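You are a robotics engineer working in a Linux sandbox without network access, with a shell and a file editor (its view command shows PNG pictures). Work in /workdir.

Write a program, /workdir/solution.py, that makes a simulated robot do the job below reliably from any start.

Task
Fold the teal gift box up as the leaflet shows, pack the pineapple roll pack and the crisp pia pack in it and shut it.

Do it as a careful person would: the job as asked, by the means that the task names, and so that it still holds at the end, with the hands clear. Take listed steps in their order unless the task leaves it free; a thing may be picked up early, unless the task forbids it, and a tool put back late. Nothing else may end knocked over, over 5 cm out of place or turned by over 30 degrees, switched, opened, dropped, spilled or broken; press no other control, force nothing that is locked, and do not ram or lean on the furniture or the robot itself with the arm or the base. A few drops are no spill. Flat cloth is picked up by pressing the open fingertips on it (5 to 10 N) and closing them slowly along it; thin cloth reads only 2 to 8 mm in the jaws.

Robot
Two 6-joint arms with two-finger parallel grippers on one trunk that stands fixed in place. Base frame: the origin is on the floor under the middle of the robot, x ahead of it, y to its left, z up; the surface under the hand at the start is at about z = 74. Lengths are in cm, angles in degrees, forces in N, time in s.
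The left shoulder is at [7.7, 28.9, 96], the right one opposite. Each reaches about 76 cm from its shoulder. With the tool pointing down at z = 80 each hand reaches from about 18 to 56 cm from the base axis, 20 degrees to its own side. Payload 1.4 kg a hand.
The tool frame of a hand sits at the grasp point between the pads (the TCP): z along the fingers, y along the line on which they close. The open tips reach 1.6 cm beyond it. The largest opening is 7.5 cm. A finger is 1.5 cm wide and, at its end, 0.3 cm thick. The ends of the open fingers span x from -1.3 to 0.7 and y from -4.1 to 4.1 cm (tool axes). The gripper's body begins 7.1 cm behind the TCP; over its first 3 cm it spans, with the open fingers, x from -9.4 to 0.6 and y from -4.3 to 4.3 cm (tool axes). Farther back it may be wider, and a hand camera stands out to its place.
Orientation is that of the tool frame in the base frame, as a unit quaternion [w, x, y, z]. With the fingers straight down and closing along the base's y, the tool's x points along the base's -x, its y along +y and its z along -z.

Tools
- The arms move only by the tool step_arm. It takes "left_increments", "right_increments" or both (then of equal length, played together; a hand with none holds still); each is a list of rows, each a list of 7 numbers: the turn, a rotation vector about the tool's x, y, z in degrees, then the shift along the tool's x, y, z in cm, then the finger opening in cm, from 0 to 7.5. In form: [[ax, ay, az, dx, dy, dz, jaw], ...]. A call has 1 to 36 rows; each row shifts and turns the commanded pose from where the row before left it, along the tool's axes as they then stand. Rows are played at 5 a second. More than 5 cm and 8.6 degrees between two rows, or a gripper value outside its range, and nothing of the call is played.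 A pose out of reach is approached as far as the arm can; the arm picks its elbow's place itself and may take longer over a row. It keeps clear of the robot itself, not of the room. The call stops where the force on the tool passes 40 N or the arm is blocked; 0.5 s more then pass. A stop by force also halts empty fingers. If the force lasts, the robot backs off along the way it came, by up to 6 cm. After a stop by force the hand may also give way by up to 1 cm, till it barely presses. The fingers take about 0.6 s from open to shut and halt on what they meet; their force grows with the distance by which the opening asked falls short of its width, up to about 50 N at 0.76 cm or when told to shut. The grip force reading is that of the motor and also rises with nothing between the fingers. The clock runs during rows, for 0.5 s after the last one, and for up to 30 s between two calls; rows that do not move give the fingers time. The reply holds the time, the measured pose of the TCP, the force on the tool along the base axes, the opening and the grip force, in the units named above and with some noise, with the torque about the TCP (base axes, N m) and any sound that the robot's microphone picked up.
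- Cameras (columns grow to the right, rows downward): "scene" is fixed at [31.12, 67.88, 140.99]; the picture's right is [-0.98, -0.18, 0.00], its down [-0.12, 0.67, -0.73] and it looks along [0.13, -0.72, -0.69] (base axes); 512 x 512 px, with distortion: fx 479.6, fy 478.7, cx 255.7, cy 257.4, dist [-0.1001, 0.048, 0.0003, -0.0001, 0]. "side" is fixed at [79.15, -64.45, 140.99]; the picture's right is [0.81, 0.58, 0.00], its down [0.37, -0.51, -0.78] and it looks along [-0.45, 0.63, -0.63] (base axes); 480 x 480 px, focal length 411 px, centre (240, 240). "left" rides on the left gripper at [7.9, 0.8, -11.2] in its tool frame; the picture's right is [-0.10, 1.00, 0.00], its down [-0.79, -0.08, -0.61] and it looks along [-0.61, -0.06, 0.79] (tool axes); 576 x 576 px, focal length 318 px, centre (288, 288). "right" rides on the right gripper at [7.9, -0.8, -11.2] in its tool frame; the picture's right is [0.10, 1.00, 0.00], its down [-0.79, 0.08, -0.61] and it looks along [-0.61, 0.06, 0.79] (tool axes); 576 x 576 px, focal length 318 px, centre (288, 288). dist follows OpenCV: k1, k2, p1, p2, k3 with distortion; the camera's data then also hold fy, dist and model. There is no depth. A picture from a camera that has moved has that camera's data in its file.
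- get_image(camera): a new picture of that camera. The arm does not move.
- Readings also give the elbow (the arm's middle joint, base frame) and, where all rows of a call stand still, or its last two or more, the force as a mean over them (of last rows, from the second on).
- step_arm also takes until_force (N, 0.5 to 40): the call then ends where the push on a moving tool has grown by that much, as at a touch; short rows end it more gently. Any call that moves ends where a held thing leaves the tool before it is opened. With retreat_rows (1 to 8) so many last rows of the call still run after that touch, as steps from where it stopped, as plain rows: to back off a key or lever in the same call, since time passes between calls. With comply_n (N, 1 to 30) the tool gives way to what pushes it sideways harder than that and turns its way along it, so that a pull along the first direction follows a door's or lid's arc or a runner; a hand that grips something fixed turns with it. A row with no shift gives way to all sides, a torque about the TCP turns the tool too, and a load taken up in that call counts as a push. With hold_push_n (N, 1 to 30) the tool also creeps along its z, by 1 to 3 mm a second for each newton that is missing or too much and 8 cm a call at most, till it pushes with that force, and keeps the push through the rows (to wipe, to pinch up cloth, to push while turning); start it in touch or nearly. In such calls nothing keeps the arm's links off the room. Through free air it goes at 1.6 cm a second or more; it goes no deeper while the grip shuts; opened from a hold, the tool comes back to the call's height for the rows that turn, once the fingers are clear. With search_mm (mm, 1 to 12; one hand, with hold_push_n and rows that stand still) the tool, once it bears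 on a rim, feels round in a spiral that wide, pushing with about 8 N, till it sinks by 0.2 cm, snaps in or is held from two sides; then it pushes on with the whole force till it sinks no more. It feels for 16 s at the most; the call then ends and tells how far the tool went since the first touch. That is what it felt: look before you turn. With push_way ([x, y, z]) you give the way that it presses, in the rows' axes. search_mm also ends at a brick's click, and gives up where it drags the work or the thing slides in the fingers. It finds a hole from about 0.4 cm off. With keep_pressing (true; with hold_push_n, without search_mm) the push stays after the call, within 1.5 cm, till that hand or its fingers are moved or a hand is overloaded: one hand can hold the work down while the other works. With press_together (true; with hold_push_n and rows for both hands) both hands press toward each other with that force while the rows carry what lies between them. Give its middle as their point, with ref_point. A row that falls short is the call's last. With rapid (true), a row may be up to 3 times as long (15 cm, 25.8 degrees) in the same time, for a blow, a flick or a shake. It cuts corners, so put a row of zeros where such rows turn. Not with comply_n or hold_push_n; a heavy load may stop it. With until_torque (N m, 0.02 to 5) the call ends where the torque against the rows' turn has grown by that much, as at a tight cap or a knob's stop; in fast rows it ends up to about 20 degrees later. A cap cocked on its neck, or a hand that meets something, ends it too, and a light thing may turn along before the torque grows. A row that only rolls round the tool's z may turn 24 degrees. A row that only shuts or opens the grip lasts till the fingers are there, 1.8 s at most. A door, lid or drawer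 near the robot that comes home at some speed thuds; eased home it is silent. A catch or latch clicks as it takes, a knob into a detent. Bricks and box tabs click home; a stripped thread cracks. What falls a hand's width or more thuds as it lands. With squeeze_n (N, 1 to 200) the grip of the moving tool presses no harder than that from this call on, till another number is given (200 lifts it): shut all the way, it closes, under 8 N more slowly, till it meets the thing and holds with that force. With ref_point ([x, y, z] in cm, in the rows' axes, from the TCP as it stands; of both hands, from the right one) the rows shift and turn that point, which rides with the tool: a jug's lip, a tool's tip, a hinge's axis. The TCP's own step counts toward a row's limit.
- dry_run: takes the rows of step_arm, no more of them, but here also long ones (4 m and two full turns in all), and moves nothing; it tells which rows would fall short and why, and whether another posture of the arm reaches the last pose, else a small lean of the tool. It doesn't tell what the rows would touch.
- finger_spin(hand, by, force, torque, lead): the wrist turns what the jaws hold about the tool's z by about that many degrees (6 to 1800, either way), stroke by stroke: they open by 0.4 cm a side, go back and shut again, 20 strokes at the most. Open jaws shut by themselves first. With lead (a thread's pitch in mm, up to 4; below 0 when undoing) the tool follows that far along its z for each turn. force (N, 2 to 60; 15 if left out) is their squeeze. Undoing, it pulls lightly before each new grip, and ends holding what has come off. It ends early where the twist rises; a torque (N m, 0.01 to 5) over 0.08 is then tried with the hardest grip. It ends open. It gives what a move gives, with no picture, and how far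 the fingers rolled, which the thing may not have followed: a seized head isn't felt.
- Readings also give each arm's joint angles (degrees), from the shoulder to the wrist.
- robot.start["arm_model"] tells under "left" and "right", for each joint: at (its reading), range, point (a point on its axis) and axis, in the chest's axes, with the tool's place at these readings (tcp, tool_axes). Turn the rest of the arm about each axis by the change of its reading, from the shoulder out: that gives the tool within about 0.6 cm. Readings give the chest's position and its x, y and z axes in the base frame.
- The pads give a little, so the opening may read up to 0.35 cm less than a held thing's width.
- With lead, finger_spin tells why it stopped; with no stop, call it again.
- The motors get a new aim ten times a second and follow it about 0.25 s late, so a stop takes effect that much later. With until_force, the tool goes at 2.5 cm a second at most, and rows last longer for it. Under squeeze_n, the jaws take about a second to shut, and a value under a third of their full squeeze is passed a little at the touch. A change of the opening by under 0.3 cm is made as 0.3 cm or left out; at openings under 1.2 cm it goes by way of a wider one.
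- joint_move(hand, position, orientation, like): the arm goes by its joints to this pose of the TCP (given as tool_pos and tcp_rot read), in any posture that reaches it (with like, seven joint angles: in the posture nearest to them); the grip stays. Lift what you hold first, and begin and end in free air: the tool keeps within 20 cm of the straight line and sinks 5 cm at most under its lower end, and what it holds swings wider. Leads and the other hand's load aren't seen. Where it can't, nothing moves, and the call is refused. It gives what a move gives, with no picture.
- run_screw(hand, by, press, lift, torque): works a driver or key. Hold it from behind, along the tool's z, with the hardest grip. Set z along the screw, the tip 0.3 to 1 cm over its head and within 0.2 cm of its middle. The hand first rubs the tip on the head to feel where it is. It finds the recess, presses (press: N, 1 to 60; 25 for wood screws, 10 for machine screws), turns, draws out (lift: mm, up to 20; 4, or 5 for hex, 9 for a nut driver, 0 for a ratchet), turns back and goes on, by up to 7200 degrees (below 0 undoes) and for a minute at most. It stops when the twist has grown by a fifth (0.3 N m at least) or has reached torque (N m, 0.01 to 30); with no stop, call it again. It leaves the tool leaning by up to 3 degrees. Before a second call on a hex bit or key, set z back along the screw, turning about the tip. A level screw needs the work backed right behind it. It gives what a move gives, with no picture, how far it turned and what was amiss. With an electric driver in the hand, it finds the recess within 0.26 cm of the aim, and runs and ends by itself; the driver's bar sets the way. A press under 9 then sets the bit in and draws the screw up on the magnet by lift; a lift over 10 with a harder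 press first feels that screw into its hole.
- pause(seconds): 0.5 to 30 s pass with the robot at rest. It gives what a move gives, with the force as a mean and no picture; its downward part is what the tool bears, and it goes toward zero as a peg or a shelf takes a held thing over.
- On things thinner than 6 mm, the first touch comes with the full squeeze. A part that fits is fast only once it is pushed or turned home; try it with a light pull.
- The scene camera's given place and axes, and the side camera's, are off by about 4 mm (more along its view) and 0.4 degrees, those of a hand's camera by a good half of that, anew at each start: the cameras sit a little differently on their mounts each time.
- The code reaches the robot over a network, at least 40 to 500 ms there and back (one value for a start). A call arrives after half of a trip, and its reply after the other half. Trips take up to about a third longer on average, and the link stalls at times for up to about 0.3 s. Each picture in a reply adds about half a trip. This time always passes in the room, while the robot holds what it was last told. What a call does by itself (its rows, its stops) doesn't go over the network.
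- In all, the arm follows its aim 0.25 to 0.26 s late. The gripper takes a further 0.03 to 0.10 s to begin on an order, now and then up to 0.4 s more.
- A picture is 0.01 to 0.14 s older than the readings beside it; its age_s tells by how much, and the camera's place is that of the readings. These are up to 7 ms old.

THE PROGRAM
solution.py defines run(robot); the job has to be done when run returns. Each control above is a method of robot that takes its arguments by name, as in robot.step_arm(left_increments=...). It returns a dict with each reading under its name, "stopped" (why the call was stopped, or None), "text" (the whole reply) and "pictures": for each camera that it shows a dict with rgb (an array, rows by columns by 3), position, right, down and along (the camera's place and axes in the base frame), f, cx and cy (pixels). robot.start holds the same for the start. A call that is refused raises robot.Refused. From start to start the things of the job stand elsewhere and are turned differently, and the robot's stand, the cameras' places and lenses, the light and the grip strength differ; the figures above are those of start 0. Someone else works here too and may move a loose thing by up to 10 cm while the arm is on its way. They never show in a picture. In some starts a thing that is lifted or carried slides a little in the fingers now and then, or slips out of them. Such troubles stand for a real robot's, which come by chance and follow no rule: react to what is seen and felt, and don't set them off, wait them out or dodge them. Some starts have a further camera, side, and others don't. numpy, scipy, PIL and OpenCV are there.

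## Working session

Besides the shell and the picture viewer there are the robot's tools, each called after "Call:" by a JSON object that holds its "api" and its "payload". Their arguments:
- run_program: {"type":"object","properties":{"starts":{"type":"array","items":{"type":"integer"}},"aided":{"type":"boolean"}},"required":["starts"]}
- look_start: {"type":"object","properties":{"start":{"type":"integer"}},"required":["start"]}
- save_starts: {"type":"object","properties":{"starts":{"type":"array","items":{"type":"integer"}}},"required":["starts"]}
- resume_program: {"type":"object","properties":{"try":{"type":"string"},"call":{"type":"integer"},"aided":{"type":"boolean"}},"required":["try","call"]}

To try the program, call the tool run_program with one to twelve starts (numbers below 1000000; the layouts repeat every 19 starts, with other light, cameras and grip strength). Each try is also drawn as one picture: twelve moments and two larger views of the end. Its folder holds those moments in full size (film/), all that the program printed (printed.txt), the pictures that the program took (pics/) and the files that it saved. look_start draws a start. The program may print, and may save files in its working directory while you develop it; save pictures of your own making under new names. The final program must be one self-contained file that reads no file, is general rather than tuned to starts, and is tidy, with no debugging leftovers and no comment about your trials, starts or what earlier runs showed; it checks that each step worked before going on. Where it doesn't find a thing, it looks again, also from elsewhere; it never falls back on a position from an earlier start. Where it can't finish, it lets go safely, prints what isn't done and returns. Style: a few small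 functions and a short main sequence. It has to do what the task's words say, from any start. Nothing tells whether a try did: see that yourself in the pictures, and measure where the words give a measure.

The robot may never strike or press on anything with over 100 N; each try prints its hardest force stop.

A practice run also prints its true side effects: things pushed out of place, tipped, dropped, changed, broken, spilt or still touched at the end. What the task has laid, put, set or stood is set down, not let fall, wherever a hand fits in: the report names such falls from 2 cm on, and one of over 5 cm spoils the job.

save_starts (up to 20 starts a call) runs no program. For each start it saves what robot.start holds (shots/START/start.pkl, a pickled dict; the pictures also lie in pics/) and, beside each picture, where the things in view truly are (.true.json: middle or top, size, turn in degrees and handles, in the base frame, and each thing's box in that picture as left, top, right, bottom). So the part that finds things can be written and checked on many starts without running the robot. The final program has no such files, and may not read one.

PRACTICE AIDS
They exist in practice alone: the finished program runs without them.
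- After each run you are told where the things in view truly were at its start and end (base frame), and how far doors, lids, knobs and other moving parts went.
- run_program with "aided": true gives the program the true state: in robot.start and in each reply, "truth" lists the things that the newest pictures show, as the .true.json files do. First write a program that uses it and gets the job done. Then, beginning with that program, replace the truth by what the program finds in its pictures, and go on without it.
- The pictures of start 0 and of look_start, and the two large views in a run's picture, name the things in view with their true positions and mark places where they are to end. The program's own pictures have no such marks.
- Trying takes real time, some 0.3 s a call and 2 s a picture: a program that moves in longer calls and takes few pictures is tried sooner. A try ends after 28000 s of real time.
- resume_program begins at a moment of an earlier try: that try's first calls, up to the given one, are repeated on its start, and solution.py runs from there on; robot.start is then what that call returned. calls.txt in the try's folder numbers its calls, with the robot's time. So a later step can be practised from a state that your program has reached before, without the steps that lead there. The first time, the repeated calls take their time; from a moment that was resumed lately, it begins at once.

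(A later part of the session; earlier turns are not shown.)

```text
truly, at the start (base frame, cm): teal gift box middle [43.9, 5.7, 74.1], turned -108.0 degrees; pineapple roll pack middle [61.5, 30.3, 74.9], turned -22.0 degrees; teal gift box inside top [44.3, 5.5, 74.3], turned -108.0 degrees; crisp pia pack middle [43.2, -22.9, 74.9], turned 22.0 degrees; teal gift box right inner wall middle [38.2, -11.5, 74.1], turned to 0.0 degrees (shut 90.0, open 0.0); teal gift box right wall top middle [39.3, -8.4, 74.1], turned to 0.0 degrees (shut 90.0, open 0.0); teal gift box right front ear middle [32.2, -1.7, 74.1], turned to -0.0 degrees (shut 90.0, open 0.0); teal gift box right outer wall middle [40.3, -5.2, 74.1], turned to -0.0 degrees (shut 90.0, open 0.0); teal gift box right back ear middle [49.0, -7.2, 74.1], turned to 0.0 degrees (shut 90.0, open 0.0); teal gift box front wall middle [35.4, 8.4, 74.1], turned to 0.0 degrees (shut 90.0, open 0.0); teal gift box back wall middle [52.4, 2.9, 74.1], turned to -0.0 degrees (shut 90.0, open 0.0); teal gift box right lid wing middle [57.9, -8.9, 74.1], turned to 0.0 degrees (shut 90.0, open 0.0); teal gift box left front ear middle [38.8, 18.5, 74.1], turned to -0.0 degrees (shut 90.0, open 0.0); teal gift box lid middle [60.8, 0.1, 74.1], turned to -0.0 degrees (shut 90.0, open 0.0); teal gift box left outer wall middle [47.4, 16.5, 74.1], turned to -0.0 degrees (shut 90.0, open 0.0); teal gift box left inner wall middle [49.5, 22.9, 74.1], turned to 0.0 degrees (shut 90.0, open 0.0)
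truly, at the end (base frame, cm): teal gift box left wall top middle [41.0, 8.2, 80.2], turned to 91.3 degrees (shut 90.0, open 0.0); teal gift box right wall top middle [43.0, -7.7, 80.2], turned to 91.2 degrees (shut 90.0, open 0.0); teal gift box left outer wall middle [41.0, 8.5, 77.2], turned to 89.6 degrees (shut 90.0, open 0.0); teal gift box left lid wing middle [41.1, 7.4, 77.8], turned to 90.7 degrees (shut 90.0, open 0.0); teal gift box left inner wall middle [41.0, 7.8, 77.2], turned to 88.1 degrees (shut 90.0, open 0.0); teal gift box right outer wall middle [43.0, -8.0, 77.2], turned to 89.6 degrees (shut 90.0, open 0.0); teal gift box right inner wall middle [42.9, -7.3, 77.2], turned to 88.2 degrees (shut 90.0, open 0.0); teal gift box right lid wing middle [42.9, -6.7, 77.8], turned to 96.0 degrees (shut 90.0, open 0.0); teal gift box lid middle [42.0, 0.2, 80.0], turned to 91.1 degrees (shut 90.0, open 0.0); teal gift box front wall middle [36.1, -0.5, 77.2], turned to 89.2 degrees (shut 90.0, open 0.0); teal gift box back wall middle [47.8, 1.0, 77.2], turned to 91.2 degrees (shut 90.0, open 0.0)
truly, parts that move: teal gift box right inner wall turns from 90 (shut) to 0 (open) degrees: 0 at the start, 0 to 105.9 on the way, 88.2 at the end; teal gift box right wall top turns from 90 (shut) to 0 (open) degrees: 0 at the start, 0 to 99 on the way, 91.2 at the end; teal gift box right front ear turns from 90 (shut) to 0 (open) degrees: -0 at the start, -27.8 to 154.7 on the way, 89.5 at the end; teal gift box right outer wall turns from 90 (shut) to 0 (open) degrees: -0 at the start, -0.1 to 90.4 on the way, 89.6 at the end; teal gift box right back ear turns from 90 (shut) to 0 (open) degrees: 0 at the start, -23.6 to 159.5 on the way, 89.5 at the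 end; teal gift box front wall turns from 90 (shut) to 0 (open) degrees: 0 at the start, 0 to 147.6 on the way, 89.2 at the end; teal gift box back wall turns from 90 (shut) to 0 (open) degrees: -0 at the start, -0 to 147.1 on the way, 91.2 at the end; teal gift box right lid wing turns from 90 (shut) to 0 (open) degrees: 0 at the start, -4.3 to 172 on the way, 96 at the end

start 53: the program ran to its end; ended at 1149 s after 671 calls; force stops 0; side effects: none; picture: runs/135_start53/film.png
truly, at the start (base frame, cm): teal gift box middle [29.5, -0.8, 74.1], turned -122.0 degrees; pineapple roll pack middle [26.5, 34.2, 74.9], turned 0.0 degrees; teal gift box inside top [29.8, -1.0, 74.3], turned -122.0 degrees; crisp pia pack middle [37.0, -29.8, 74.9], turned -163.0 degrees; teal gift box right back ear middle [31.4, -14.5, 74.1], turned to 0.0 degrees (shut 90.0, open 0.0); teal gift box back wall middle [37.1, -5.5, 74.1], turned to -0.0 degrees (shut 90.0, open 0.0); teal gift box right outer wall middle [23.5, -10.5, 74.1], turned to -0.0 degrees (shut 90.0, open 0.0); teal gift box right wall top middle [21.7, -13.4, 74.1], turned to 0.0 degrees (shut 90.0, open 0.0); teal gift box right lid wing middle [39.7, -18.2, 74.1], turned to 0.0 degrees (shut 90.0, open 0.0); teal gift box lid middle [44.6, -10.2, 74.1], turned to -0.0 degrees (shut 90.0, open 0.0); teal gift box right inner wall middle [19.9, -16.2, 74.1], turned to 0.0 degrees (shut 90.0, open 0.0); teal gift box right front ear middle [16.4, -5.2, 74.1], turned to -0.0 degrees (shut 90.0, open 0.0); teal gift box front wall middle [21.9, 3.9, 74.1], turned to 0.0 degrees (shut 90.0, open 0.0); teal gift box left back ear middle [42.6, 3.6, 74.1], turned to 0.0 degrees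 (shut 90.0, open 0.0); teal gift box left front ear middle [27.6, 12.9, 74.1], turned to -0.0 degrees (shut 90.0, open 0.0); teal gift box left outer wall middle [35.5, 8.9, 74.1], turned to -0.0 degrees (shut 90.0, open 0.0)
truly, at the end (base frame, cm): teal gift box right wall top middle [42.0, -8.8, 80.3], turned to 88.3 degrees (shut 90.0, open 0.0); teal gift box left wall top middle [41.4, 7.3, 80.3], turned to 88.9 degrees (shut 90.0, open 0.0); teal gift box right outer wall middle [42.0, -9.1, 77.2], turned to 89.5 degrees (shut 90.0, open 0.0); teal gift box right lid wing middle [41.9, -7.8, 77.8], turned to 94.1 degrees (shut 90.0, open 0.0); teal gift box right inner wall middle [42.0, -8.4, 77.3], turned to 91.0 degrees (shut 90.0, open 0.0); teal gift box left outer wall middle [41.3, 7.6, 77.2], turned to 89.5 degrees (shut 90.0, open 0.0); teal gift box left inner wall middle [41.4, 6.9, 77.3], turned to 90.4 degrees (shut 90.0, open 0.0); teal gift box left lid wing middle [41.4, 6.3, 77.8], turned to 93.7 degrees (shut 90.0, open 0.0); teal gift box lid middle [41.7, -0.8, 80.0], turned to 91.0 degrees (shut 90.0, open 0.0); teal gift box front wall middle [35.7, -1.0, 77.2], turned to 89.2 degrees (shut 90.0, open 0.0); teal gift box back wall middle [47.5, -0.5, 77.2], turned to 91.2 degrees (shut 90.0, open 0.0)
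truly, parts that move: teal gift box right back ear turns from 90 (shut) to 0 (open) degrees: 0 at the start, -22.7 to 157.5 on the way, 89.5 at the end; teal gift box back wall turns from 90 (shut) to 0 (open) degrees: -0 at the start, -0 to 146.7 on the way, 91.2 at the end; teal gift box right outer wall turns from 90 (shut) to 0 (open) degrees: -0 at the start, -0.1 to 90.4 on the way, 89.5 at the end; teal gift box right wall top turns from 90 (shut) to 0 (open) degrees: 0 at the start, 0 to 98.5 on the way, 88.3 at the end; teal gift box right lid wing turns from 90 (shut) to 0 (open) degrees: 0 at the start, -4.9 to 172 on the way, 94.1 at the end; teal gift box lid turns from 90 (shut) to 0 (open) degrees: -0 at the start, -2 to 91.1 on the way, 91 at the end; teal gift box right inner wall turns from 90 (shut) to 0 (open) degrees: 0 at the start, 0 to 107 on the way, 91 at the end; teal gift box right front ear turns from 90 (shut) to 0 (open) degrees: -0 at the start, -26.3 to 158.6 on the way, 89.5 at the end

start 54: the program ran to its end; ended at 1033 s after 666 calls; force stops 0; side effects: none; picture: runs/135_start54/film.png
truly, at the start (base frame, cm): teal gift box middle [29.3, 4.9, 74.1], turned -99.0 degrees; pineapple roll pack middle [49.7, 23.1, 74.9], turned 147.0 degrees; teal gift box inside top [29.7, 4.9, 74.3], turned -99.0 degrees; crisp pia pack middle [43.3, -23.2, 74.9], turned 15.0 degrees; teal gift box left inner wall middle [32.0, 22.8, 74.1], turned to 0.0 degrees (shut 90.0, open 0.0); teal gift box left wall top middle [31.5, 19.6, 74.1], turned to 0.0 degrees (shut 90.0, open 0.0); teal gift box left front ear middle [22.2, 16.7, 74.1], turned to -0.0 degrees (shut 90.0, open 0.0); teal gift box left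 outer wall middle [31.0, 16.2, 74.1], turned to -0.0 degrees (shut 90.0, open 0.0); teal gift box right inner wall middle [26.6, -13.0, 74.1], turned to 0.0 degrees (shut 90.0, open 0.0); teal gift box left back ear middle [39.6, 14.1, 74.1], turned to 0.0 degrees (shut 90.0, open 0.0)
truly, at the end (base frame, cm): teal gift box right wall top middle [42.2, -9.6, 80.2], turned to 90.7 degrees (shut 90.0, open 0.0); teal gift box left wall top middle [41.0, 6.4, 80.3], turned to 87.8 degrees (shut 90.0, open 0.0); teal gift box right outer wall middle [42.2, -9.9, 77.2], turned to 89.5 degrees (shut 90.0, open 0.0); teal gift box right lid wing middle [42.1, -8.7, 77.8], turned to 90.5 degrees (shut 90.0, open 0.0); teal gift box right inner wall middle [42.2, -9.2, 77.2], turned to 88.6 degrees (shut 90.0, open 0.0); teal gift box left outer wall middle [41.0, 6.8, 77.2], turned to 89.5 degrees (shut 90.0, open 0.0); teal gift box left inner wall middle [41.0, 6.1, 77.3], turned to 91.5 degrees (shut 90.0, open 0.0); teal gift box left lid wing middle [41.1, 5.4, 77.8], turned to 95.3 degrees (shut 90.0, open 0.0); teal gift box lid middle [41.6, -1.6, 80.0], turned to 91.1 degrees (shut 90.0, open 0.0); teal gift box front wall middle [35.7, -2.0, 77.2], turned to 89.2 degrees (shut 90.0, open 0.0); teal gift box tuck flap middle [36.0, -2.0, 77.1], turned to 88.5 degrees (shut 90.0, open 0.0); teal gift box back wall middle [47.4, -1.1, 77.2], turned to 91.2 degrees (shut 90.0, open 0.0); gift box leaflet middle [69.8, 16.4, 87.3], turned -85.0 degrees
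truly, parts that move: teal gift box left inner wall turns from 90 (shut) to 0 (open) degrees: 0 at the start, 0 to 110.8 on the way, 91.5 at the end; teal gift box left wall top turns from 90 (shut) to 0 (open) degrees: 0 at the start, 0 to 98.3 on the way, 87.8 at the end; teal gift box left front ear turns from 90 (shut) to 0 (open) degrees: -0 at the start, -27.6 to 158 on the way, 89.5 at the end; teal gift box left outer wall turns from 90 (shut) to 0 (open) degrees: -0 at the start, -0.1 to 90.4 on the way, 89.5 at the end; teal gift box right inner wall turns from 90 (shut) to 0 (open) degrees: 0 at the start, 0 to 104.5 on the way, 88.6 at the end; teal gift box left back ear turns from 90 (shut) to 0 (open) degrees: 0 at the start, -24.7 to 154.8 on the way, 89.5 at the end; teal gift box right wall top turns from 90 (shut) to 0 (open) degrees: 0 at the start, 0 to 99.2 on the way, 90.7 at the end; teal gift box right back ear turns from 90 (shut) to 0 (open) degrees: 0 at the start, -22.7 to 159.7 on the way, 89.8 at the end

start 55: the program ran to its end; ended at 1394 s after 750 calls; force stops 0; side effects: gift nastar broken; picture: runs/135_start55/film.png
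truly, at the start (base frame, cm): teal gift box middle [28.4, 9.1, 74.1], turned -111.0 degrees; pineapple roll pack middle [35.7, 41.0, 74.9], turned -96.0 degrees; teal gift box inside top [28.7, 8.9, 74.3], turned -111.0 degrees; crisp pia pack middle [52.5, -18.5, 74.9], turned -82.0 degrees; teal gift box left inner wall middle [34.9, 26.0, 74.1], turned to 0.0 degrees (shut 90.0, open 0.0); teal gift box left wall top middle [33.7, 22.9, 74.1], turned to 0.0 degrees (shut 90.0, open 0.0); teal gift box left outer wall middle [32.4, 19.7, 74.1], turned to -0.0 degrees (shut 90.0, open 0.0); teal gift box left front ear middle [23.9, 22.1, 74.1], turned to -0.0 degrees (shut 90.0, open 0.0); teal gift box left back ear middle [40.4, 15.8, 74.1], turned to 0.0 degrees (shut 90.0, open 0.0); teal gift box left lid wing middle [48.4, 11.5, 74.1], turned to 0.0 degrees (shut 90.0, open 0.0); teal gift box front wall middle [20.0, 12.3, 74.1], turned to 0.0 degrees (shut 90.0, open 0.0); teal gift box back wall middle [36.7, 5.8, 74.1], turned to -0.0 degrees (shut 90.0, open 0.0); teal gift box lid middle [44.9, 2.7, 74.1], turned to -0.0 degrees (shut 90.0, open 0.0); teal gift box right outer wall middle [24.3, -1.6, 74.1], turned to -0.0 degrees (shut 90.0, open 0.0); teal gift box right front ear middle [16.3, 2.3, 74.1], turned to -0.0 degrees (shut 90.0, open 0.0); teal gift box right back ear middle [32.8, -4.0, 74.1], turned to 0.0 degrees (shut 90.0, open 0.0)
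truly, at the end (base frame, cm): teal gift box right wall top middle [43.6, -8.5, 80.3], turned to 88.9 degrees (shut 90.0, open 0.0); teal gift box left wall top middle [42.5, 7.5, 80.3], turned to 85.6 degrees (shut 90.0, open 0.0); teal gift box right outer wall middle [43.6, -8.8, 77.2], turned to 89.5 degrees (shut 90.0, open 0.0); teal gift box right lid wing middle [43.6, -7.5, 77.8], turned to 95.0 degrees (shut 90.0, open 0.0); teal gift box right inner wall middle [43.6, -8.1, 77.3], turned to 90.5 degrees (shut 90.0, open 0.0); teal gift box left outer wall middle [42.4, 7.8, 77.2], turned to 89.6 degrees (shut 90.0, open 0.0); teal gift box left inner wall middle [42.5, 7.1, 77.3], turned to 93.8 degrees (shut 90.0, open 0.0); teal gift box lid middle [43.1, -0.5, 80.0], turned to 91.1 degrees (shut 90.0, open 0.0); teal gift box front wall middle [37.1, -0.9, 77.2], turned to 89.2 degrees (shut 90.0, open 0.0); teal gift box back wall middle [48.9, -0.1, 77.2], turned to 91.2 degrees (shut 90.0, open 0.0)
truly, parts that move: teal gift box left inner wall turns from 90 (shut) to 0 (open) degrees: 0 at the start, 0 to 109.9 on the way, 93.8 at the end; teal gift box left wall top turns from 90 (shut) to 0 (open) degrees: 0 at the start, -0.5 to 98.8 on the way, 85.6 at the end; teal gift box left outer wall turns from 90 (shut) to 0 (open) degrees: -0 at the start, -0.1 to 90.4 on the way, 89.6 at the end; teal gift box left front ear turns from 90 (shut) to 0 (open) degrees: -0 at the start, -26.1 to 157 on the way, 89.5 at the end; teal gift box left back ear turns from 90 (shut) to 0 (open) degrees: 0 at the start, -22.9 to 157.6 on the way, 89.5 at the end; teal gift box left lid wing turns from 90 (shut) to 0 (open) degrees: 0 at the start, 0 to 171.8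 on the way, 93.6 at the end; teal gift box front wall turns from 90 (shut) to 0 (open) degrees: 0 at the start, 0 to 147.3 on the way, 89.2 at the end; teal gift box back wall turns from 90 (shut) to 0 (open) degrees: -0 at the start, -0.1 to 145.9 on the way, 91.2 at the end

start 56: the program ran to its end; ended at 191 s after 143 calls; force stops 0; side effects: gift pia broken; picture: runs/135_start56/film.png
truly, at the start (base frame, cm): teal gift box middle [28.0, 8.9, 74.1], turned -68.0 degrees; pineapple roll pack middle [30.9, 32.3, 74.9], turned 137.0 degrees; teal gift box inside top [28.4, 9.1, 74.3], turned -68.0 degrees; crisp pia pack middle [21.3, -30.7, 74.9], turned 106.0 degrees; teal gift box left back ear middle [32.1, 22.1, 74.1], turned to 0.0 degrees (shut 90.0, open 0.0); teal gift box left lid wing middle [40.9, 24.5, 74.1], turned to 0.0 degrees (shut 90.0, open 0.0); teal gift box left outer wall middle [23.6, 19.5, 74.1], turned to -0.0 degrees (shut 90.0, open 0.0); teal gift box left wall top middle [22.4, 22.6, 74.1], turned to 0.0 degrees (shut 90.0, open 0.0); teal gift box back wall middle [36.3, 12.4, 74.1], turned to -0.0 degrees (shut 90.0, open 0.0); teal gift box left inner wall middle [21.1, 25.7, 74.1], turned to 0.0 degrees (shut 90.0, open 0.0); teal gift box lid middle [44.4, 15.7, 74.1], turned to -0.0 degrees (shut 90.0, open 0.0); teal gift box right front ear middle [23.9, -4.2, 74.1], turned to -0.0 degrees (shut 90.0, open 0.0); teal gift box right wall top middle [33.6, -4.7, 74.1], turned to 0.0 degrees (shut 90.0, open 0.0); teal gift box right outer wall middle [32.4, -1.6, 74.1], turned to -0.0 degrees (shut 90.0, open 0.0); teal gift box right inner wall middle [34.9, -7.8, 74.1], turned to 0.0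 degrees (shut 90.0, open 0.0); teal gift box left front ear middle [15.8, 15.4, 74.1], turned to -0.0 degrees (shut 90.0, open 0.0)
truly, at the end (base frame, cm): teal gift box middle [28.0, 8.9, 74.1], turned -68.0 degrees; pineapple roll pack middle [30.9, 32.3, 74.9], turned 137.0 degrees; teal gift box inside top [28.4, 9.1, 74.3], turned -68.0 degrees; crisp pia pack middle [25.8, -29.3, 74.9], turned 146.0 degrees; teal gift box left back ear middle [32.1, 22.1, 74.1], turned to 0.0 degrees (shut 90.0, open 0.0); teal gift box left lid wing middle [40.9, 24.5, 74.1], turned to 0.0 degrees (shut 90.0, open 0.0); teal gift box left outer wall middle [23.6, 19.5, 74.1], turned to -0.0 degrees (shut 90.0, open 0.0); teal gift box left wall top middle [22.4, 22.6, 74.1], turned to 0.0 degrees (shut 90.0, open 0.0); teal gift box left inner wall middle [21.1, 25.7, 74.1], turned to 0.0 degrees (shut 90.0, open 0.0); teal gift box back wall middle [36.3, 12.4, 74.1], turned to -0.0 degrees (shut 90.0, open 0.0); teal gift box lid middle [44.4, 15.7, 74.1], turned to -0.0 degrees (shut 90.0, open 0.0); teal gift box right inner wall middle [34.9, -7.8, 74.1], turned to 0.0 degrees (shut 90.0, open 0.0); teal gift box tuck flap middle [52.2, 18.9, 74.1], turned to -0.0 degrees (shut 90.0, open 0.0); teal gift box left front ear middle [15.8, 15.4, 74.1], turned to -0.0 degrees (shut 90.0, open 0.0); teal gift box right wall top middle [33.6, -4.7, 74.1], turned to 0.0 degrees (shut 90.0, open 0.0); teal gift box right lid wing middle [48.1, 7.0, 74.1], turned to 0.0 degrees (shut 90.0, open 0.0)
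truly, parts that move: teal gift box left back ear turns from 90 (shut) to 0 (open) degrees: 0 at the start, 0 to 0 on the way, 0 at the end; teal gift box left lid wing turns from 90 (shut) to 0 (open) degrees: 0 at the start, 0 to 0 on the way, 0 at the end; teal gift box left outer wall turns from 90 (shut) to 0 (open) degrees: -0 at the start, -0 to -0 on the way, -0 at the end; teal gift box left wall top turns from 90 (shut) to 0 (open) degrees: 0 at the start, 0 to 0 on the way, 0 at the end; teal gift box back wall turns from 90 (shut) to 0 (open) degrees: -0 at the start, -0 to -0 on the way, -0 at the end; teal gift box left inner wall turns from 90 (shut) to 0 (open) degrees: 0 at the start, 0 to 0 on the way, 0 at the end; teal gift box lid turns from 90 (shut) to 0 (open) degrees: -0 at the start, -0 to -0 on the way, -0 at the end; teal gift box right front ear turns from 90 (shut) to 0 (open) degrees: -0 at the start, -0 to -0 on the way, -0 at the end
STOP in park_packs could not lay the crisp pia pack aside

start 60: the program ran to its end; ended at 1063 s after 697 calls; force stops 0; side effects: none; picture: runs/135_start60/film.png
truly, at the start (base frame, cm): teal gift box middle [37.6, -14.7, 74.1], turned -78.0 degrees; pineapple roll pack middle [49.4, 26.7, 74.9], turned -61.0 degrees; teal gift box inside top [38.0, -14.6, 74.3], turned -78.0 degrees; crisp pia pack middle [59.5, -35.0, 74.9], turned -114.0 degrees; teal gift box right front ear middle [31.1, -26.8, 74.1], turned to -0.0 degrees (shut 90.0, open 0.0); teal gift box right inner wall middle [41.3, -32.4, 74.1], turned to 0.0 degrees (shut 90.0, open 0.0); teal gift box right wall top middle [40.6, -29.1, 74.1], turned to 0.0 degrees (shut 90.0, open 0.0); teal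 gift box right outer wall middle [39.9, -25.8, 74.1], turned to -0.0 degrees (shut 90.0, open 0.0); teal gift box front wall middle [28.9, -16.5, 74.1], turned to 0.0 degrees (shut 90.0, open 0.0); teal gift box right back ear middle [48.4, -23.2, 74.1], turned to 0.0 degrees (shut 90.0, open 0.0)
truly, at the end (base frame, cm): teal gift box right wall top middle [42.9, -9.0, 80.3], turned to 84.9 degrees (shut 90.0, open 0.0); teal gift box left wall top middle [42.0, 7.0, 80.3], turned to 83.9 degrees (shut 90.0, open 0.0); teal gift box right outer wall middle [42.9, -9.3, 77.2], turned to 89.6 degrees (shut 90.0, open 0.0); teal gift box right inner wall middle [42.8, -8.6, 77.3], turned to 94.4 degrees (shut 90.0, open 0.0); teal gift box right lid wing middle [42.8, -8.0, 77.8], turned to 94.4 degrees (shut 90.0, open 0.0); teal gift box left outer wall middle [41.9, 7.4, 77.2], turned to 89.6 degrees (shut 90.0, open 0.0); teal gift box left inner wall middle [42.0, 6.7, 77.3], turned to 95.4 degrees (shut 90.0, open 0.0); teal gift box left lid wing middle [42.0, 6.0, 77.8], turned to 94.6 degrees (shut 90.0, open 0.0); teal gift box lid middle [42.4, -1.0, 80.0], turned to 91.1 degrees (shut 90.0, open 0.0); teal gift box front wall middle [36.5, -1.3, 77.2], turned to 89.2 degrees (shut 90.0, open 0.0)
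truly, parts that move: teal gift box right front ear turns from 90 (shut) to 0 (open) degrees: -0 at the start, -27.7 to 156.1 on the way, 89.5 at the end; teal gift box right inner wall turns from 90 (shut) to 0 (open) degrees: 0 at the start, 0 to 109.5 on the way, 94.4 at the end; teal gift box right wall top turns from 90 (shut) to 0 (open) degrees: 0 at the start, 0 to 98.9 on the way, 84.9 at the end; teal gift box right outer wall turns from 90 (shut) to 0 (open) degrees: -0 at the start, -0.1 to 90.4 on the way, 89.6 at the end; teal gift box front wall turns from 90 (shut) to 0 (open) degrees: 0 at the start, 0 to 147.2 on the way, 89.2 at the end; teal gift box right back ear turns from 90 (shut) to 0 (open) degrees: 0 at the start, -23.5 to 161.6 on the way, 89.6 at the end; teal gift box back wall turns from 90 (shut) to 0 (open) degrees: -0 at the start, -0 to 147 on the way, 91.2 at the end; teal gift box left front ear turns from 90 (shut) to 0 (open) degrees: -0 at the start, -25.6 to 157.1 on the way, 89.5 at the end
```

```bash
cd /workdir; grep -v "^#.*survey\|survey" runs/135_start56/log.txt | cut -c1-210 | head -70
```

```text
== park_packs after call 28 t=39.2
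#32 park_packs>seek_pack:119 find_pack yellow [ 31.1  32.4  74.  -42.6] true [ 30.9  32.3  74.9 137.    0. ]
#36 park_packs>seek_pack:119 find_pack red [ 20.8 -30.7  74.  -79.1] true [ 21.3 -30.7  74.9 106.    0. ]
#40 parked>seek_pack:119 find_pack red [ 20.8 -30.7  74.  -79.2] true [ 21.3 -30.7  74.9 106.    0. ]
  41 49.6 park>take_pack:151 R at [-22.3 -35.3   4. ] err [-0.2  0.1 -0. ] w 7.50/0 F [0. 0. 2.] gap 0.5
#42 park>take_pack:154 fit_pack red [ 21.1 -30.8  74.  -74.8] true [ 21.3 -30.7  74.9 106.    0. ]
  43 51.6 park>take_pack:156 R at [-22.1 -35.3   1.3] err [-0.4  0.2  0.8] w 7.48/0 F [-0. -3. 11.] gap 1.2
  44 52.7 park>take_pack:157 R at [-21.9 -35.5   1.3] err [-0.2  0.1  0.8] w 7.44/0 F [-2. -3. 14.] gap 2.3
  45 54.0 take_pack>grip_gently:136 R at [-21.4 -35.6   1. ] err [0.4 0.2 0.5] w 5.82/0 F [-1. -1. 11.] gap 1.9
  46 55.6 take_pack>grip_gently:140 R at [-21.4 -35.4   1.1] err [0.3 0.3 0.6] w 5.12/0 F [ 0. -0.  2.] gap 2.1
! #46 take_pack>grip_gently:140 stopped in row 2 (right hand): the held thing left the tool; the commanded pose is now the measured one []
  47 56.5 take_pack>grip_gently:140 L at [11.4 12.5 22.9] err [-0.2 -0.1 -0.1] w 7.50/0 F [-3. -0. -2.] gap 0.2
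  48 57.6 take_pack>grip_gently:136 R at [-21.6 -35.6   1.1] err [0.2 0.1 0.6] w 5.80/0 F [-1. -2. 12.] gap 2.0
  49 58.9 take_pack>grip_gently:140 R at [-21.3 -35.6   0.9] err [0.5 0.2 0.4] w 4.96/0 F [-0. -1. 10.] gap 1.8
  50 60.5 park>take_pack:160 R at [-22.3 -35.5   1.4] err [-0.5 -0.1  0.9] w 7.40/0 F [-2. -6. 15.] gap 2.5
  51 62.2 park>take_pack:161 R at [-21.9 -35.8  11.7] err [ 0.4 -0.2 -0.3] w 7.48/0 F [-0.  0. -2.] gap 0.9
#55 take_pack>seek_pack:119 find_pack red [ 21.5 -30.6  74.  -77.4] true [ 21.7 -30.5  74.9 105.    1. ]
  56 66.0 park>take_pack:151 R at [-21.5 -35.6   3.7] err [-0.   0.  -0.3] w 7.48/0 F [ 0. -2.  1.] gap 0.5
  57 67.1 park>take_pack:152 R at [-21.2 -35.9   3.9] err [ 0.3 -0.2 -0.1] w 7.48/0 F [-0.  1. -2.] gap 0.9
  58 68.2 park>take_pack:152 R at [-21.7 -35.4   4. ] err [-0.3  0.1  0. ] w 7.48/0 F [-1. -0.  0.] gap 1.0
#59 park>take_pack:154 fit_pack red [ 21.4 -30.6  74.  -77.4] true [ 21.7 -30.5  74.9 105.    1. ]
  60 70.2 park>take_pack:156 R at [-21.7 -35.3   1.3] err [-0.3  0.2  0.8] w 7.44/0 F [-2. -3. 11.] gap 1.1
  61 71.3 park>take_pack:157 R at [-21.7 -35.4   1.2] err [-0.2  0.1  0.7] w 7.40/0 F [-2. -6. 18.] gap 1.8
  62 72.6 take_pack>grip_gently:136 R at [-21.1 -35.5   1. ] err [0.4 0.2 0.5] w 5.80/0 F [ 0. -3. 14.] gap 1.7
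  63 73.9 take_pack>grip_gently:140 R at [-20.9 -35.5   0.9] err [0.6 0.3 0.4] w 5.16/0 F [ 1. -3. 14.] gap 1.7
  64 75.0 take_pack>grip_gently:136 R at [-21.1 -35.5   1. ] err [0.4 0.2 0.5] w 5.72/0 F [-1. -6. 17.] gap 1.7
  65 76.3 take_pack>grip_gently:140 R at [-20.9 -35.6   0.9] err [0.6 0.3 0.4] w 5.00/0 F [ 2. -2. 12.] gap 1.7
  66 78.0 park>take_pack:160 R at [-21.9 -35.4   1.3] err [-0.4  0.   0.8] w 7.42/0 F [-2. -9. 19.] gap 1.9
  67 79.7 park>take_pack:161 R at [-21.  -35.9  11.7] err [ 0.5 -0.1 -0.3] w 7.50/0 F [-1. -1. -1.] gap 0.8
#71 take_pack>seek_pack:119 find_pack red [ 21.9 -30.4  74.  -75.6] true [ 22.  -30.4  74.9 106.    1. ]
  72 83.4 park>take_pack:151 R at [-21.  -35.7   3.8] err [ 0.1 -0.1 -0.2] w 7.50/0 F [ 1. -2.  2.] gap 0.7
  73 84.5 park>take_pack:152 R at [-20.8 -36.    4. ] err [ 0.3 -0.3 -0. ] w 7.50/0 F [-2.  1.  2.] gap 0.3
  74 85.6 park>take_pack:152 R at [-21.  -35.5   4. ] err [-0.  0. -0.] w 7.50/0 F [ 2. -2. -2.] gap 0.9
#75 park>take_pack:154 fit_pack red [ 21.9 -30.4  74.  -73.8] true [ 22.  -30.4  74.9 106.    1. ]
  76 87.6 park>take_pack:156 R at [-21.  -35.5   1.3] err [-0.2  0.   0.8] w 7.46/0 F [-1. -3. 14.] gap 1.3
  77 88.7 park>take_pack:157 R at [-21.  -35.5   1.1] err [-0.1  0.   0.6] w 7.44/0 F [-1. -4. 17.] gap 1.9
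  78 90.0 take_pack>grip_gently:136 R at [-20.3 -35.6   0.9] err [0.5 0.2 0.4] w 5.72/0 F [-0. -3. 15.] gap 1.9
  79 91.2 take_pack>grip_gently:140 R at [-20.1 -35.6   0.9] err [0.7 0.3 0.4] w 5.12/0 F [ 1. -2. 14.] gap 2.0
  80 92.5 take_pack>grip_gently:136 R at [-20.4 -35.6   1. ] err [0.4 0.2 0.5] w 5.78/0 F [-0. -6. 16.] gap 1.9
  81 93.8 take_pack>grip_gently:140 R at [-20.1 -35.6   0.9] err [0.7 0.3 0.4] w 4.96/0 F [ 1. -2. 12.] gap 2.0
  82 95.5 park>take_pack:160 R at [-21.2 -35.5   1.2] err [-0.3 -0.   0.7] w 7.40/0 F [-2. -8. 19.] gap 1.9
  83 97.2 park>take_pack:161 R at [-20.5 -36.   11.8] err [ 0.6 -0.2 -0.2] w 7.48/0 F [-1. -1. -1.] gap 0.8
#87 take_pack>seek_pack:119 find_pack red [ 22.6 -30.2  74.  -72.8] true [ 22.7 -30.2  74.9 109.    1. ]
  88 101.1 park>take_pack:151 R at [-20.3 -35.6   3.7] err [-0.1  0.  -0.3] w 7.48/0 F [0. 1. 0.] gap 0.3
  89 102.2 park>take_pack:152 R at [-19.9 -35.9   3.9] err [ 0.3 -0.1 -0.1] w 7.48/0 F [-2.  3.  1.] gap 0.3
  90 103.2 park>take_pack:152 R at [-20.3 -35.5   4. ] err [-0.2  0.1 -0. ] w 7.48/0 F [ 2.  0. -1.] gap 0.8
#91 park>take_pack:154 fit_pack red [ 22.2 -30.4  74.  -71. ] true [ 22.7 -30.2  74.9 109.    1. ]
  92 105.2 park>take_pack:156 R at [-20.7 -35.6   0.5] err [-0.2  0.1  0. ] w 7.48/0 F [2. 0. 7.] gap 0.6
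  93 106.5 take_pack>grip_gently:136 R at [-20.7 -35.6   0.5] err [-0.2  0.1  0. ] w 5.80/2 F [-1.  1.  4.] gap 0.6
  94 107.8 take_pack>grip_gently:140 R at [-20.7 -35.6   0.5] err [-0.2  0.1  0. ] w 5.12/2 F [ 2. -1.  5.] gap 0.6
  95 111.1 park_packs>park:178 R at [ -7.9 -49.9   2.1] err [ 0.4 -0.1  0.2] w 5.08/0 F [-7.  1.  2.] gap 0.5
  96 112.8 park_packs>park:179 R at [ -7.9 -50.    0.5] err [ 0.5 -0.2  0. ] w 5.08/0 F [ 2. -1.  4.] gap 1.3
  97 114.5 park_packs>park:180 R at [ -8.2 -50.9   0.6] err [ 0.6 -1.1  0.2] w 7.46/0 F [ 3. -3.  4.] gap 1.8
  98 119.3 park>withdraw:52 R at [ -7.3 -33.8  23.1] err [ 0.2 -0.   0.1] w 7.48/0 F [ 3. -1.  1.] gap 0.4
#102 parked>seek_pack:119 find_pack red [ 24.  -29.9  74.  -63.6] true [ 24.2 -29.7  74.9 125.    1. ]
  103 126.9 park>take_pack:151 R at [-18.7 -34.5   3.8] err [-0.1 -0.  -0.2] w 7.48/0 F [0. 1. 1.] gap 0.5
  104 128.0 park>take_pack:152 R at [-18.4 -34.7   4. ] err [ 0.2 -0.1 -0. ] w 7.48/0 F [-0.  2. -2.] gap 0.9
  105 129.1 park>take_pack:152 R at [-18.6 -34.5   4. ] err [-0.  0.  0.] w 7.48/0 F [-2.  2.  1.] gap 0.2
#106 park>take_pack:154 fit_pack red [ 24.  -29.7  74.  -51.6] true [ 24.2 -29.7  74.9 125.    1. ]
  107 131.2 park>take_pack:156 R at [-18.5 -34.4   0.3] err [ 0.1 -0.1 -0.2] w 7.48/0 F [ 0. -1.  2.] gap 0.8
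  108 132.6 take_pack>grip_gently:136 R at [-18.6 -34.5   0.3] err [ 0.  -0.2 -0.2] w 5.82/2 F [ 2. -1.  4.] gap 0.7
  109 133.8 take_pack>grip_gently:140 R at [-18.6 -34.5   0.3] err [-0.  -0.2 -0.2] w 5.16/3 F [ 1. -3.  5.] gap 0.7
  110 136.5 park_packs>park:178 R at [ -9.  -49.4   1.9] err [ 0.4 -0.1  0.2] w 5.12/0 F [-5.  1.  1.] gap 0.4
  111 138.2 park_packs>park:179 R at [ -9.  -49.5   0.3] err [ 0.4 -0.2  0.1] w 5.12/0 F [-1.  0.  4.] gap 1.2
  112 139.9 park_packs>park:180 R at [ -9.4 -50.5   0.4] err [ 0.4 -1.2  0.2] w 7.48/0 F [-0. -3.  3.] gap 1.8
  113 144.6 park>withdraw:52 R at [ -7.3 -33.6  23.1] err [0.1 0.1 0.1] w 7.50/0 F [ 2. -1.  1.] gap 0.3
#117 parked>seek_pack:119 find_pack red [ 25.1 -29.6  74.  -49.7] true [ 25.2 -29.5  74.9 136.    1. ]
  118 152.1 park>take_pack:151 R at [-17.5 -34.7   3.9] err [-0.  -0.1 -0.1] w 7.50/0 F [-0.  0.  2.] gap 0.6
#119 park>take_pack:154 fit_pack red [ 24.9 -29.6  74.  -40.4] true [ 25.2 -29.5  74.9 136.    1. ]
  120 154.3 park>take_pack:156 R at [-17.6 -34.7   0.3] err [ 0.  -0.1 -0.2] w 7.50/0 F [ 0. -0.  2.] gap 0.7
```

```bash
cd /workdir; for s in 47 55; do echo "--- $s"; grep "pack\|park\|grip_gently" runs/135_start$s/log.txt | grep -v " R at" | grep -v " red " | cut -c1-200; done
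```

```text
--- 47
== park_packs after call 28 t=36.7
#32 park_packs>seek_pack:119 find_pack yellow [38.5 42.7 74.  32.4] true [  38.6   42.9   74.9 -148.     0. ]
! #46 park_packs>park:178 stopped in row 5 (right hand): the held thing left the tool; the commanded pose is now the measured one []
  47 52.9 park_packs>park:178 L at [-2.3 10.9 22.9] err [-0.2  0.  -0.1] w 7.50/0 F [-3. -0. -2.] gap 0.3
! #48 park_packs>park:178 stopped in row 3 (right hand): the held thing left the tool; the commanded pose is now the measured one []
  49 55.9 park_packs>park:178 L at [-2.3 10.8 22.9] err [-0.1 -0.  -0.1] w 7.50/0 F [-1.  0. -0.] gap 0.2
#61 parked>seek_pack:119 find_pack yellow [38.4 42.6 74.  32.4] true [  38.6   42.9   74.9 -148.     0. ]
  62 72.8 park>take_pack:151 L at [-3.6 27.9  3.8] err [-0.1 -0.1 -0.2] w 7.50/0 F [ 0. -1.  2.] gap 0.6
  63 73.9 park>take_pack:152 L at [-3.5 28.2  4. ] err [ 0.1  0.1 -0. ] w 7.50/0 F [ 3. -0. -2.] gap 0.7
#64 park>take_pack:154 fit_pack yellow [38.5 43.2 74.  32.4] true [  38.6   42.9   74.9 -148.     0. ]
  65 75.7 park>take_pack:156 L at [-3.8 28.4  0.4] err [-0.2 -0.1 -0.1] w 7.50/0 F [ 1. -1.  2.] gap 0.5
  66 77.0 take_pack>grip_gently:136 L at [-3.7 28.5  0.5] err [-0.1 -0.  -0. ] w 5.80/0 F [ 0. -0.  3.] gap 0.6
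  67 78.8 take_pack>grip_gently:138 L at [-3.7 28.5  0.5] err [-0.1 -0.  -0. ] w 4.92/1 F [ 1. -1.  2.] gap 0.6
  68 80.8 park_packs>park:178 L at [-4.  25.9  1.7] err [-0.3 -0.  -0.2] w 4.92/0 F [ 3. -0. -3.] gap 0.4
  69 82.5 park_packs>park:179 L at [-4.2 25.7  0.2] err [-0.5 -0.2 -0.1] w 4.93/1 F [ 0. -0.  4.] gap 0.7
  70 84.1 park_packs>park:180 L at [-3.9 25.1  0.3] err [-0.5 -0.8 -0.1] w 7.48/0 F [-1. -2.  7.] gap 1.0
  71 88.4 park>withdraw:52 L at [-2.4 11.1 22.8] err [-0.1  0.2 -0.2] w 7.50/0 F [-3.  1. -2.] gap 0.8
#75 parked>seek_pack:119 find_pack yellow [37.3 39.4 74.   0. ] true [ 37.4  39.6  74.9 180.    0. ]
#493 fill>packed:536 fit_pack yellow None true [ 37.4  39.6  74.9 180.    0. ]
#497 put_pack>seek_pack:119 find_pack yellow [37.4 39.5 74.   0. ] true [ 37.4  39.6  74.9 180.    0. ]
  498 728.6 put_pack>take_pack:151 L at [-3.1 39.6  3.8] err [-0.2 -0.1 -0.2] w 7.34/0 F [ 1. -0.  2.] gap 0.6
  499 729.6 put_pack>take_pack:152 L at [-2.4 39.7  4.2] err [0.4 0.1 0.2] w 7.34/0 F [ 1.  1. -3.] gap 1.5
  500 730.6 put_pack>take_pack:152 L at [-3.1 39.8  3.9] err [-0.3  0.1 -0.1] w 7.34/0 F [ 2.  1. -2.] gap 0.5
#501 put_pack>take_pack:154 fit_pack yellow [37.3 39.7 74.   0. ] true [ 37.4  39.6  74.9 180.    0. ]
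  502 732.5 put_pack>take_pack:156 L at [-3.  39.9  0.4] err [-0.1 -0.  -0.1] w 7.34/0 F [ 1. -1.  3.] gap 0.5
  503 733.7 take_pack>grip_gently:136 L at [-2.9 40.   0.4] err [ 0.   0.  -0.1] w 5.84/0 F [-0. -1.  2.] gap 0.6
  504 735.8 take_pack>grip_gently:138 L at [-2.9 39.9  0.4] err [ 0.   0.  -0.1] w 5.00/1 F [-1. -0.  1.] gap 0.7
! #504 take_pack>grip_gently:138 stopped in row 3 (left hand): the held thing left the tool; the commanded pose is now the measured one []
  506 737.4 take_pack>grip_gently:138 L at [-2.9 40.   0.4] err [ 0.   0.1 -0.1] w 5.00/2 F [1. 0. 2.] gap 0.7
  507 740.1 fill>put_pack:516 L at [-3.2 31.9  2.8] err [-0.9 27.9 -6.1] w 1.81/0 F [ 1.  1. -0.] gap 29.4
! #507 fill>put_pack:516 stopped in row 5 (left hand): the held thing left the tool; the commanded pose is now the measured one []
  509 744.2 fill>put_pack:516 L at [-3.3  3.5  9.3] err [ 0.1 -0.5  0.4] w 0.00/0 F [-1.  2.  1.] gap 0.6
  510 745.4 fill>put_pack:517 L at [-2.1 -0.2  8.4] err [-0.1 -0.2  0.4] w 0.00/0 F [-2.  4. -0.] gap 0.6
  511 746.4 fill>put_pack:518 L at [-2.   0.   8.2] err [0.  0.  0.1] w 0.00/0 F [ 0. -1.  2.] gap 1.4
#512 fill>put_pack:519 [40.2 -0.2  2. ] d[-0.2 -0.3 -0. ] q0.86 LT=81/87 LI=98/92 RT=81/87 RI=98/92 LW=18.
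#515 fill>put_pack:520 fit_pack yellow None true [  38.5   38.    74.9 -180.     0. ]
#525 fill>packed:536 fit_pack yellow None true [  38.5   38.    74.9 -180.     0. ]
#529 put_pack>seek_pack:119 find_pack yellow [38.4 37.6 74.   0. ] true [  38.5   38.    74.9 -180.     0. ]
  530 764.5 put_pack>take_pack:151 L at [-2.2 37.6  3.9] err [-0.3 -0.1 -0.1] w 7.50/0 F [-0.  1.  2.] gap 0.6
  531 765.5 put_pack>take_pack:152 L at [-1.5 37.8  4.2] err [0.4 0.1 0.2] w 7.50/0 F [-2. -2.  2.] gap 0.9
  532 766.5 put_pack>take_pack:152 L at [-2.1 37.7  3.8] err [-0.2  0.  -0.2] w 7.50/0 F [ 1. -0.  2.] gap 1.2
#533 put_pack>take_pack:154 fit_pack yellow [38.2 38.2 74.   0. ] true [  38.5   38.    74.9 -180.     0. ]
  534 768.4 put_pack>take_pack:156 L at [-2.2 38.4  0.4] err [-0.2  0.  -0.1] w 7.50/0 F [ 1. -1.  2.] gap 0.5
  535 769.6 take_pack>grip_gently:136 L at [-2.  38.4  0.4] err [-0.   0.  -0.1] w 5.80/0 F [ 0. -1.  3.] gap 0.6
  536 772.1 take_pack>grip_gently:138 L at [-2.  38.4  0.4] err [ 0.   0.  -0.1] w 4.32/7 F [-0. -1.  1.] gap 0.7
  537 776.5 fill>put_pack:516 L at [-3.7  3.9  9. ] err [-0.3 -0.1  0.1] w 3.90/6 F [-2.  3. -0.] gap 0.4
  538 777.7 fill>put_pack:517 L at [-2.4 -0.   8.1] err [-0.4 -0.1  0.1] w 3.90/6 F [-2.  5. -0.] gap 0.5
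  539 778.7 fill>put_pack:518 L at [-1.9  0.2  8.1] err [0.1 0.2 0. ] w 3.90/6 F [-4.  3. -1.] gap 0.7
  540 779.7 fill>put_pack:518 L at [-1.8 -0.3  8.1] err [ 0.2 -0.3  0.1] w 3.90/5 F [0. 2. 1.] gap 1.2
#541 fill>put_pack:519 [40.2 -0.2  1.9] d[-0.2 -0.3 -0.1] q0.75 LT=81/87 LI=98/92 RT=81/87 RI=98/92 LW=18.
#544 fill>put_pack:520 fit_pack yellow [39.8 -0.4 81.7  2.1] true [  40.2    0.2   82.2 -178.     1. ]
  545 783.0 fill>put_pack:525 L at [-1.4 -0.   2.2] err [-0.1 -0.   0.2] w 3.90/5 F [-1. -2.  2.] gap 1.2
  546 785.6 fill>put_pack:526 L at [-0.2 -0.1  1.1] err [ 0.4 -0.   0.4] w 3.92/5 F [-1.  0.  3.] gap 1.3
  547 787.2 fill>put_pack:527 L at [-0.4 -0.3  1.1] err [ 0.2 -0.3  0.4] w 3.92/6 F [-4.  4.  4.] gap 1.3
  548 788.8 fill>put_pack:528 L at [-0.5 -0.2  0.6] err [ 0.  -0.2 -0.1] w 6.42/0 F [-1.  2.  2.] gap 0.8
  549 791.9 fill>put_pack:529 L at [-4.4 16.  13.6] err [-0.  -0.   0.2] w 6.42/0 F [ 2. -2.  1.] gap 0.2
  550 795.3 put_pack>withdraw:52 L at [-5.5 25.5 22.9] err [-0.1  0.1 -0.1] w 7.50/0 F [-3. -1. -1.] gap 0.4
#551 fill>put_pack:531 [40.8 -0.   1.3] d[-0.1 -0.1 -0.7] q0.79 LT=81/87 LI=98/92 RT=81/87 RI=98/92 LW=18.
#554 fill>packed:536 fit_pack yellow [41.5  0.1 74.3 -0.5] true [  41.7    0.2   75.2 -178.     0. ]
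! #564 take_pack>grip_gently:140 stopped in row 2 (right hand): the held thing left the tool; the commanded pose is now the measured one []
  565 807.8 take_pack>grip_gently:140 L at [-6.3 25.2 22.9] err [-0.1  0.1 -0.1] w 7.50/0 F [-4. -1. -3.] gap 0.4
#568 fill>put_pack:519 [40.8  0.1  1.5] d[-0.1 -0.  -0.5] q0.73 LT=81/87 LI=98/92 RT=81/87 RI=98/92 LW=19.
#578 fill>put_pack:531 [41.7 -0.1  1.7] d[-0.1 -0.2 -0.3] q0.77 LT=81/87 LI=98/92 RT=81/87 RI=98/92 LW=19.
--- 55
== park_packs after call 28 t=47.2
#32 park_packs>seek_pack:119 find_pack yellow [35.9 40.6 74.  86.6] true [ 35.7  41.   74.9 -96.    0. ]
#59 parked>seek_pack:119 find_pack yellow [35.9 41.  74.  82.2] true [ 35.7  41.   74.9 -96.    0. ]
  60 91.2 park>take_pack:151 L at [-4.5 31.5  4.1] err [-0.3 -0.   0.1] w 7.50/0 F [1. 0. 1.] gap 0.8
  61 92.5 park>take_pack:152 L at [-4.2 31.7  4. ] err [0.1 0.1 0. ] w 7.50/0 F [-0. -1.  2.] gap 0.8
#62 park>take_pack:154 fit_pack yellow [35.6 40.8 74.  82.2] true [ 35.7  41.   74.9 -96.    0. ]
  63 95.0 park>take_pack:156 L at [-4.6 31.3  0.5] err [-0.2  0.   0. ] w 7.50/0 F [-0. -0.  1.] gap 0.6
  64 96.5 take_pack>grip_gently:136 L at [-4.6 31.3  0.5] err [-0.2  0.  -0. ] w 5.80/0 F [-1. -0.  2.] gap 0.6
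  65 98.6 take_pack>grip_gently:138 L at [-4.5 31.3  0.5] err [-0.1 -0.  -0. ] w 4.83/1 F [-1.  1.  2.] gap 0.5
  66 102.4 park_packs>park:178 L at [-3.5 32.4  2. ] err [0.  0.  0.1] w 4.33/4 F [-2. -2. -0.] gap 0.3
  67 104.9 park_packs>park:179 L at [-3.5 32.3  0.6] err [ 0.  -0.   0.2] w 4.09/6 F [ 0. -1.  6.] gap 1.3
  68 106.9 park_packs>park:180 L at [-3.7 31.9  0.3] err [-0.3 -0.3 -0.1] w 7.47/0 F [-1. -3.  8.] gap 0.9
  69 111.4 park>withdraw:52 L at [-0.7 17.5 22.9] err [-0.1  0.1 -0.1] w 7.50/0 F [-2. -0. -2.] gap 0.6
#73 parked>seek_pack:119 find_pack yellow [38.  40.1 74.   0. ] true [ 38.   40.2  74.9 180.    0. ]
#565 fill>packed:536 fit_pack yellow None true [ 38.   40.2  74.9 180.    0. ]
#569 put_pack>seek_pack:119 find_pack yellow [38.1 39.7 74.  -7.2] true [ 38.   40.2  74.9 180.    0. ]
  570 1021.6 put_pack>take_pack:151 L at [-3.7 40.   4. ] err [-0.3  0.  -0. ] w 7.48/0 F [-1.  0.  1.] gap 0.7
  571 1023.0 put_pack>take_pack:152 L at [-3.2 40.1  4.2] err [0.2 0.1 0.2] w 7.48/0 F [0. 0. 2.] gap 0.8
  572 1024.2 put_pack>take_pack:152 L at [-3.2 40.1  4. ] err [0.2 0.1 0. ] w 7.48/0 F [ 1. -1.  3.] gap 0.9
#573 put_pack>take_pack:154 fit_pack yellow [37.8 39.8 74.   0. ] true [ 38.   40.2  74.9 180.    0. ]
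  574 1026.9 put_pack>take_pack:156 L at [-3.9 39.9  0.4] err [-0.2 -0.  -0.1] w 7.48/0 F [0. 1. 2.] gap 0.6
  575 1028.3 take_pack>grip_gently:136 L at [-3.9 40.   0.4] err [-0.1  0.  -0.1] w 5.78/0 F [-2.  0.  2.] gap 0.6
  576 1031.3 take_pack>grip_gently:138 L at [-3.9 40.   0.4] err [-0.1  0.  -0.1] w 4.23/4 F [-1.  0.  3.] gap 0.6
  577 1035.9 fill>put_pack:516 L at [-3.5  3.6  8.9] err [ 0.1 -0.4  0.1] w 4.23/3 F [-3.  3. -0.] gap 0.2
  578 1037.4 fill>put_pack:517 L at [-2.3 -0.   8. ] err [-0.1 -0.  -0. ] w 4.23/3 F [-2.  4.  0.] gap 0.2
#579 fill>put_pack:519 [40.6 -0.2  0.9] d[-0.2 -0.7 -0.1] q0.76 LT=81/86 LI=98/94 RT=81/89 RI=98/90 LW=16.
#582 fill>put_pack:520 fit_pack yellow [39.7 -0.2 81.6  0.5] true [  40.3    0.9   82.2 -179.     1. ]
  583 1042.9 fill>put_pack:525 L at [-1.3  0.2  2. ] err [ 0.   0.2 -0. ] w 4.23/3 F [-0. -0.  2.] gap 0.9
  584 1045.2 fill>put_pack:526 L at [-0.1  0.   0.9] err [0.6 0.  0.3] w 4.23/3 F [-1. -0.  3.] gap 1.1
  585 1046.5 fill>put_pack:527 L at [-0.3 -0.2  0.8] err [ 0.4 -0.2  0.2] w 4.23/3 F [1. 1. 2.] gap 2.2
  586 1048.4 fill>put_pack:528 L at [-0.5  0.   0.5] err [ 0.1  0.  -0.1] w 6.42/0 F [1. 1. 2.] gap 1.8
  587 1051.9 fill>put_pack:529 L at [-4.3 16.  13.5] err [0.2 0.  0.1] w 6.43/0 F [ 2. -2.  1.] gap 0.3
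  588 1055.6 put_pack>withdraw:52 L at [-6.1 25.5 22.8] err [ 0.1  0.2 -0.2] w 7.42/0 F [-2. -2. -2.] gap 0.4
#589 fill>put_pack:531 [41.5 -0.1  0.7] d[-0.1 -0.6 -0.3] q0.80 LT=81/86 LI=98/94 RT=81/89 RI=98/90 LW=17.
#592 fill>packed:536 fit_pack yellow [42.1 -0.1 74.3 -2. ] true [  42.4    0.6   75.2 -179.     0. ]
! #603 take_pack>grip_gently:140 stopped in row 2 (right hand): the held thing left the tool; the commanded pose is now the measured one []
  604 1074.8 take_pack>grip_gently:140 L at [-7.2 25.4 22.9] err [-0.   0.2 -0.1] w 7.42/0 F [-2. -2. -2.] gap 0.4
#607 fill>put_pack:519 [41.5 -0.   0.8] d[-0.1 -0.5 -0.2] q0.73 LT=81/86 LI=98/94 RT=81/89 RI=98/90 LW=18.
#617 fill>put_pack:531 [42.2 -0.1  0.9] d[-0.1 -0.6 -0.1] q0.79 LT=81/86 LI=98/94 RT=81/89 RI=98/90 LW=17.
```

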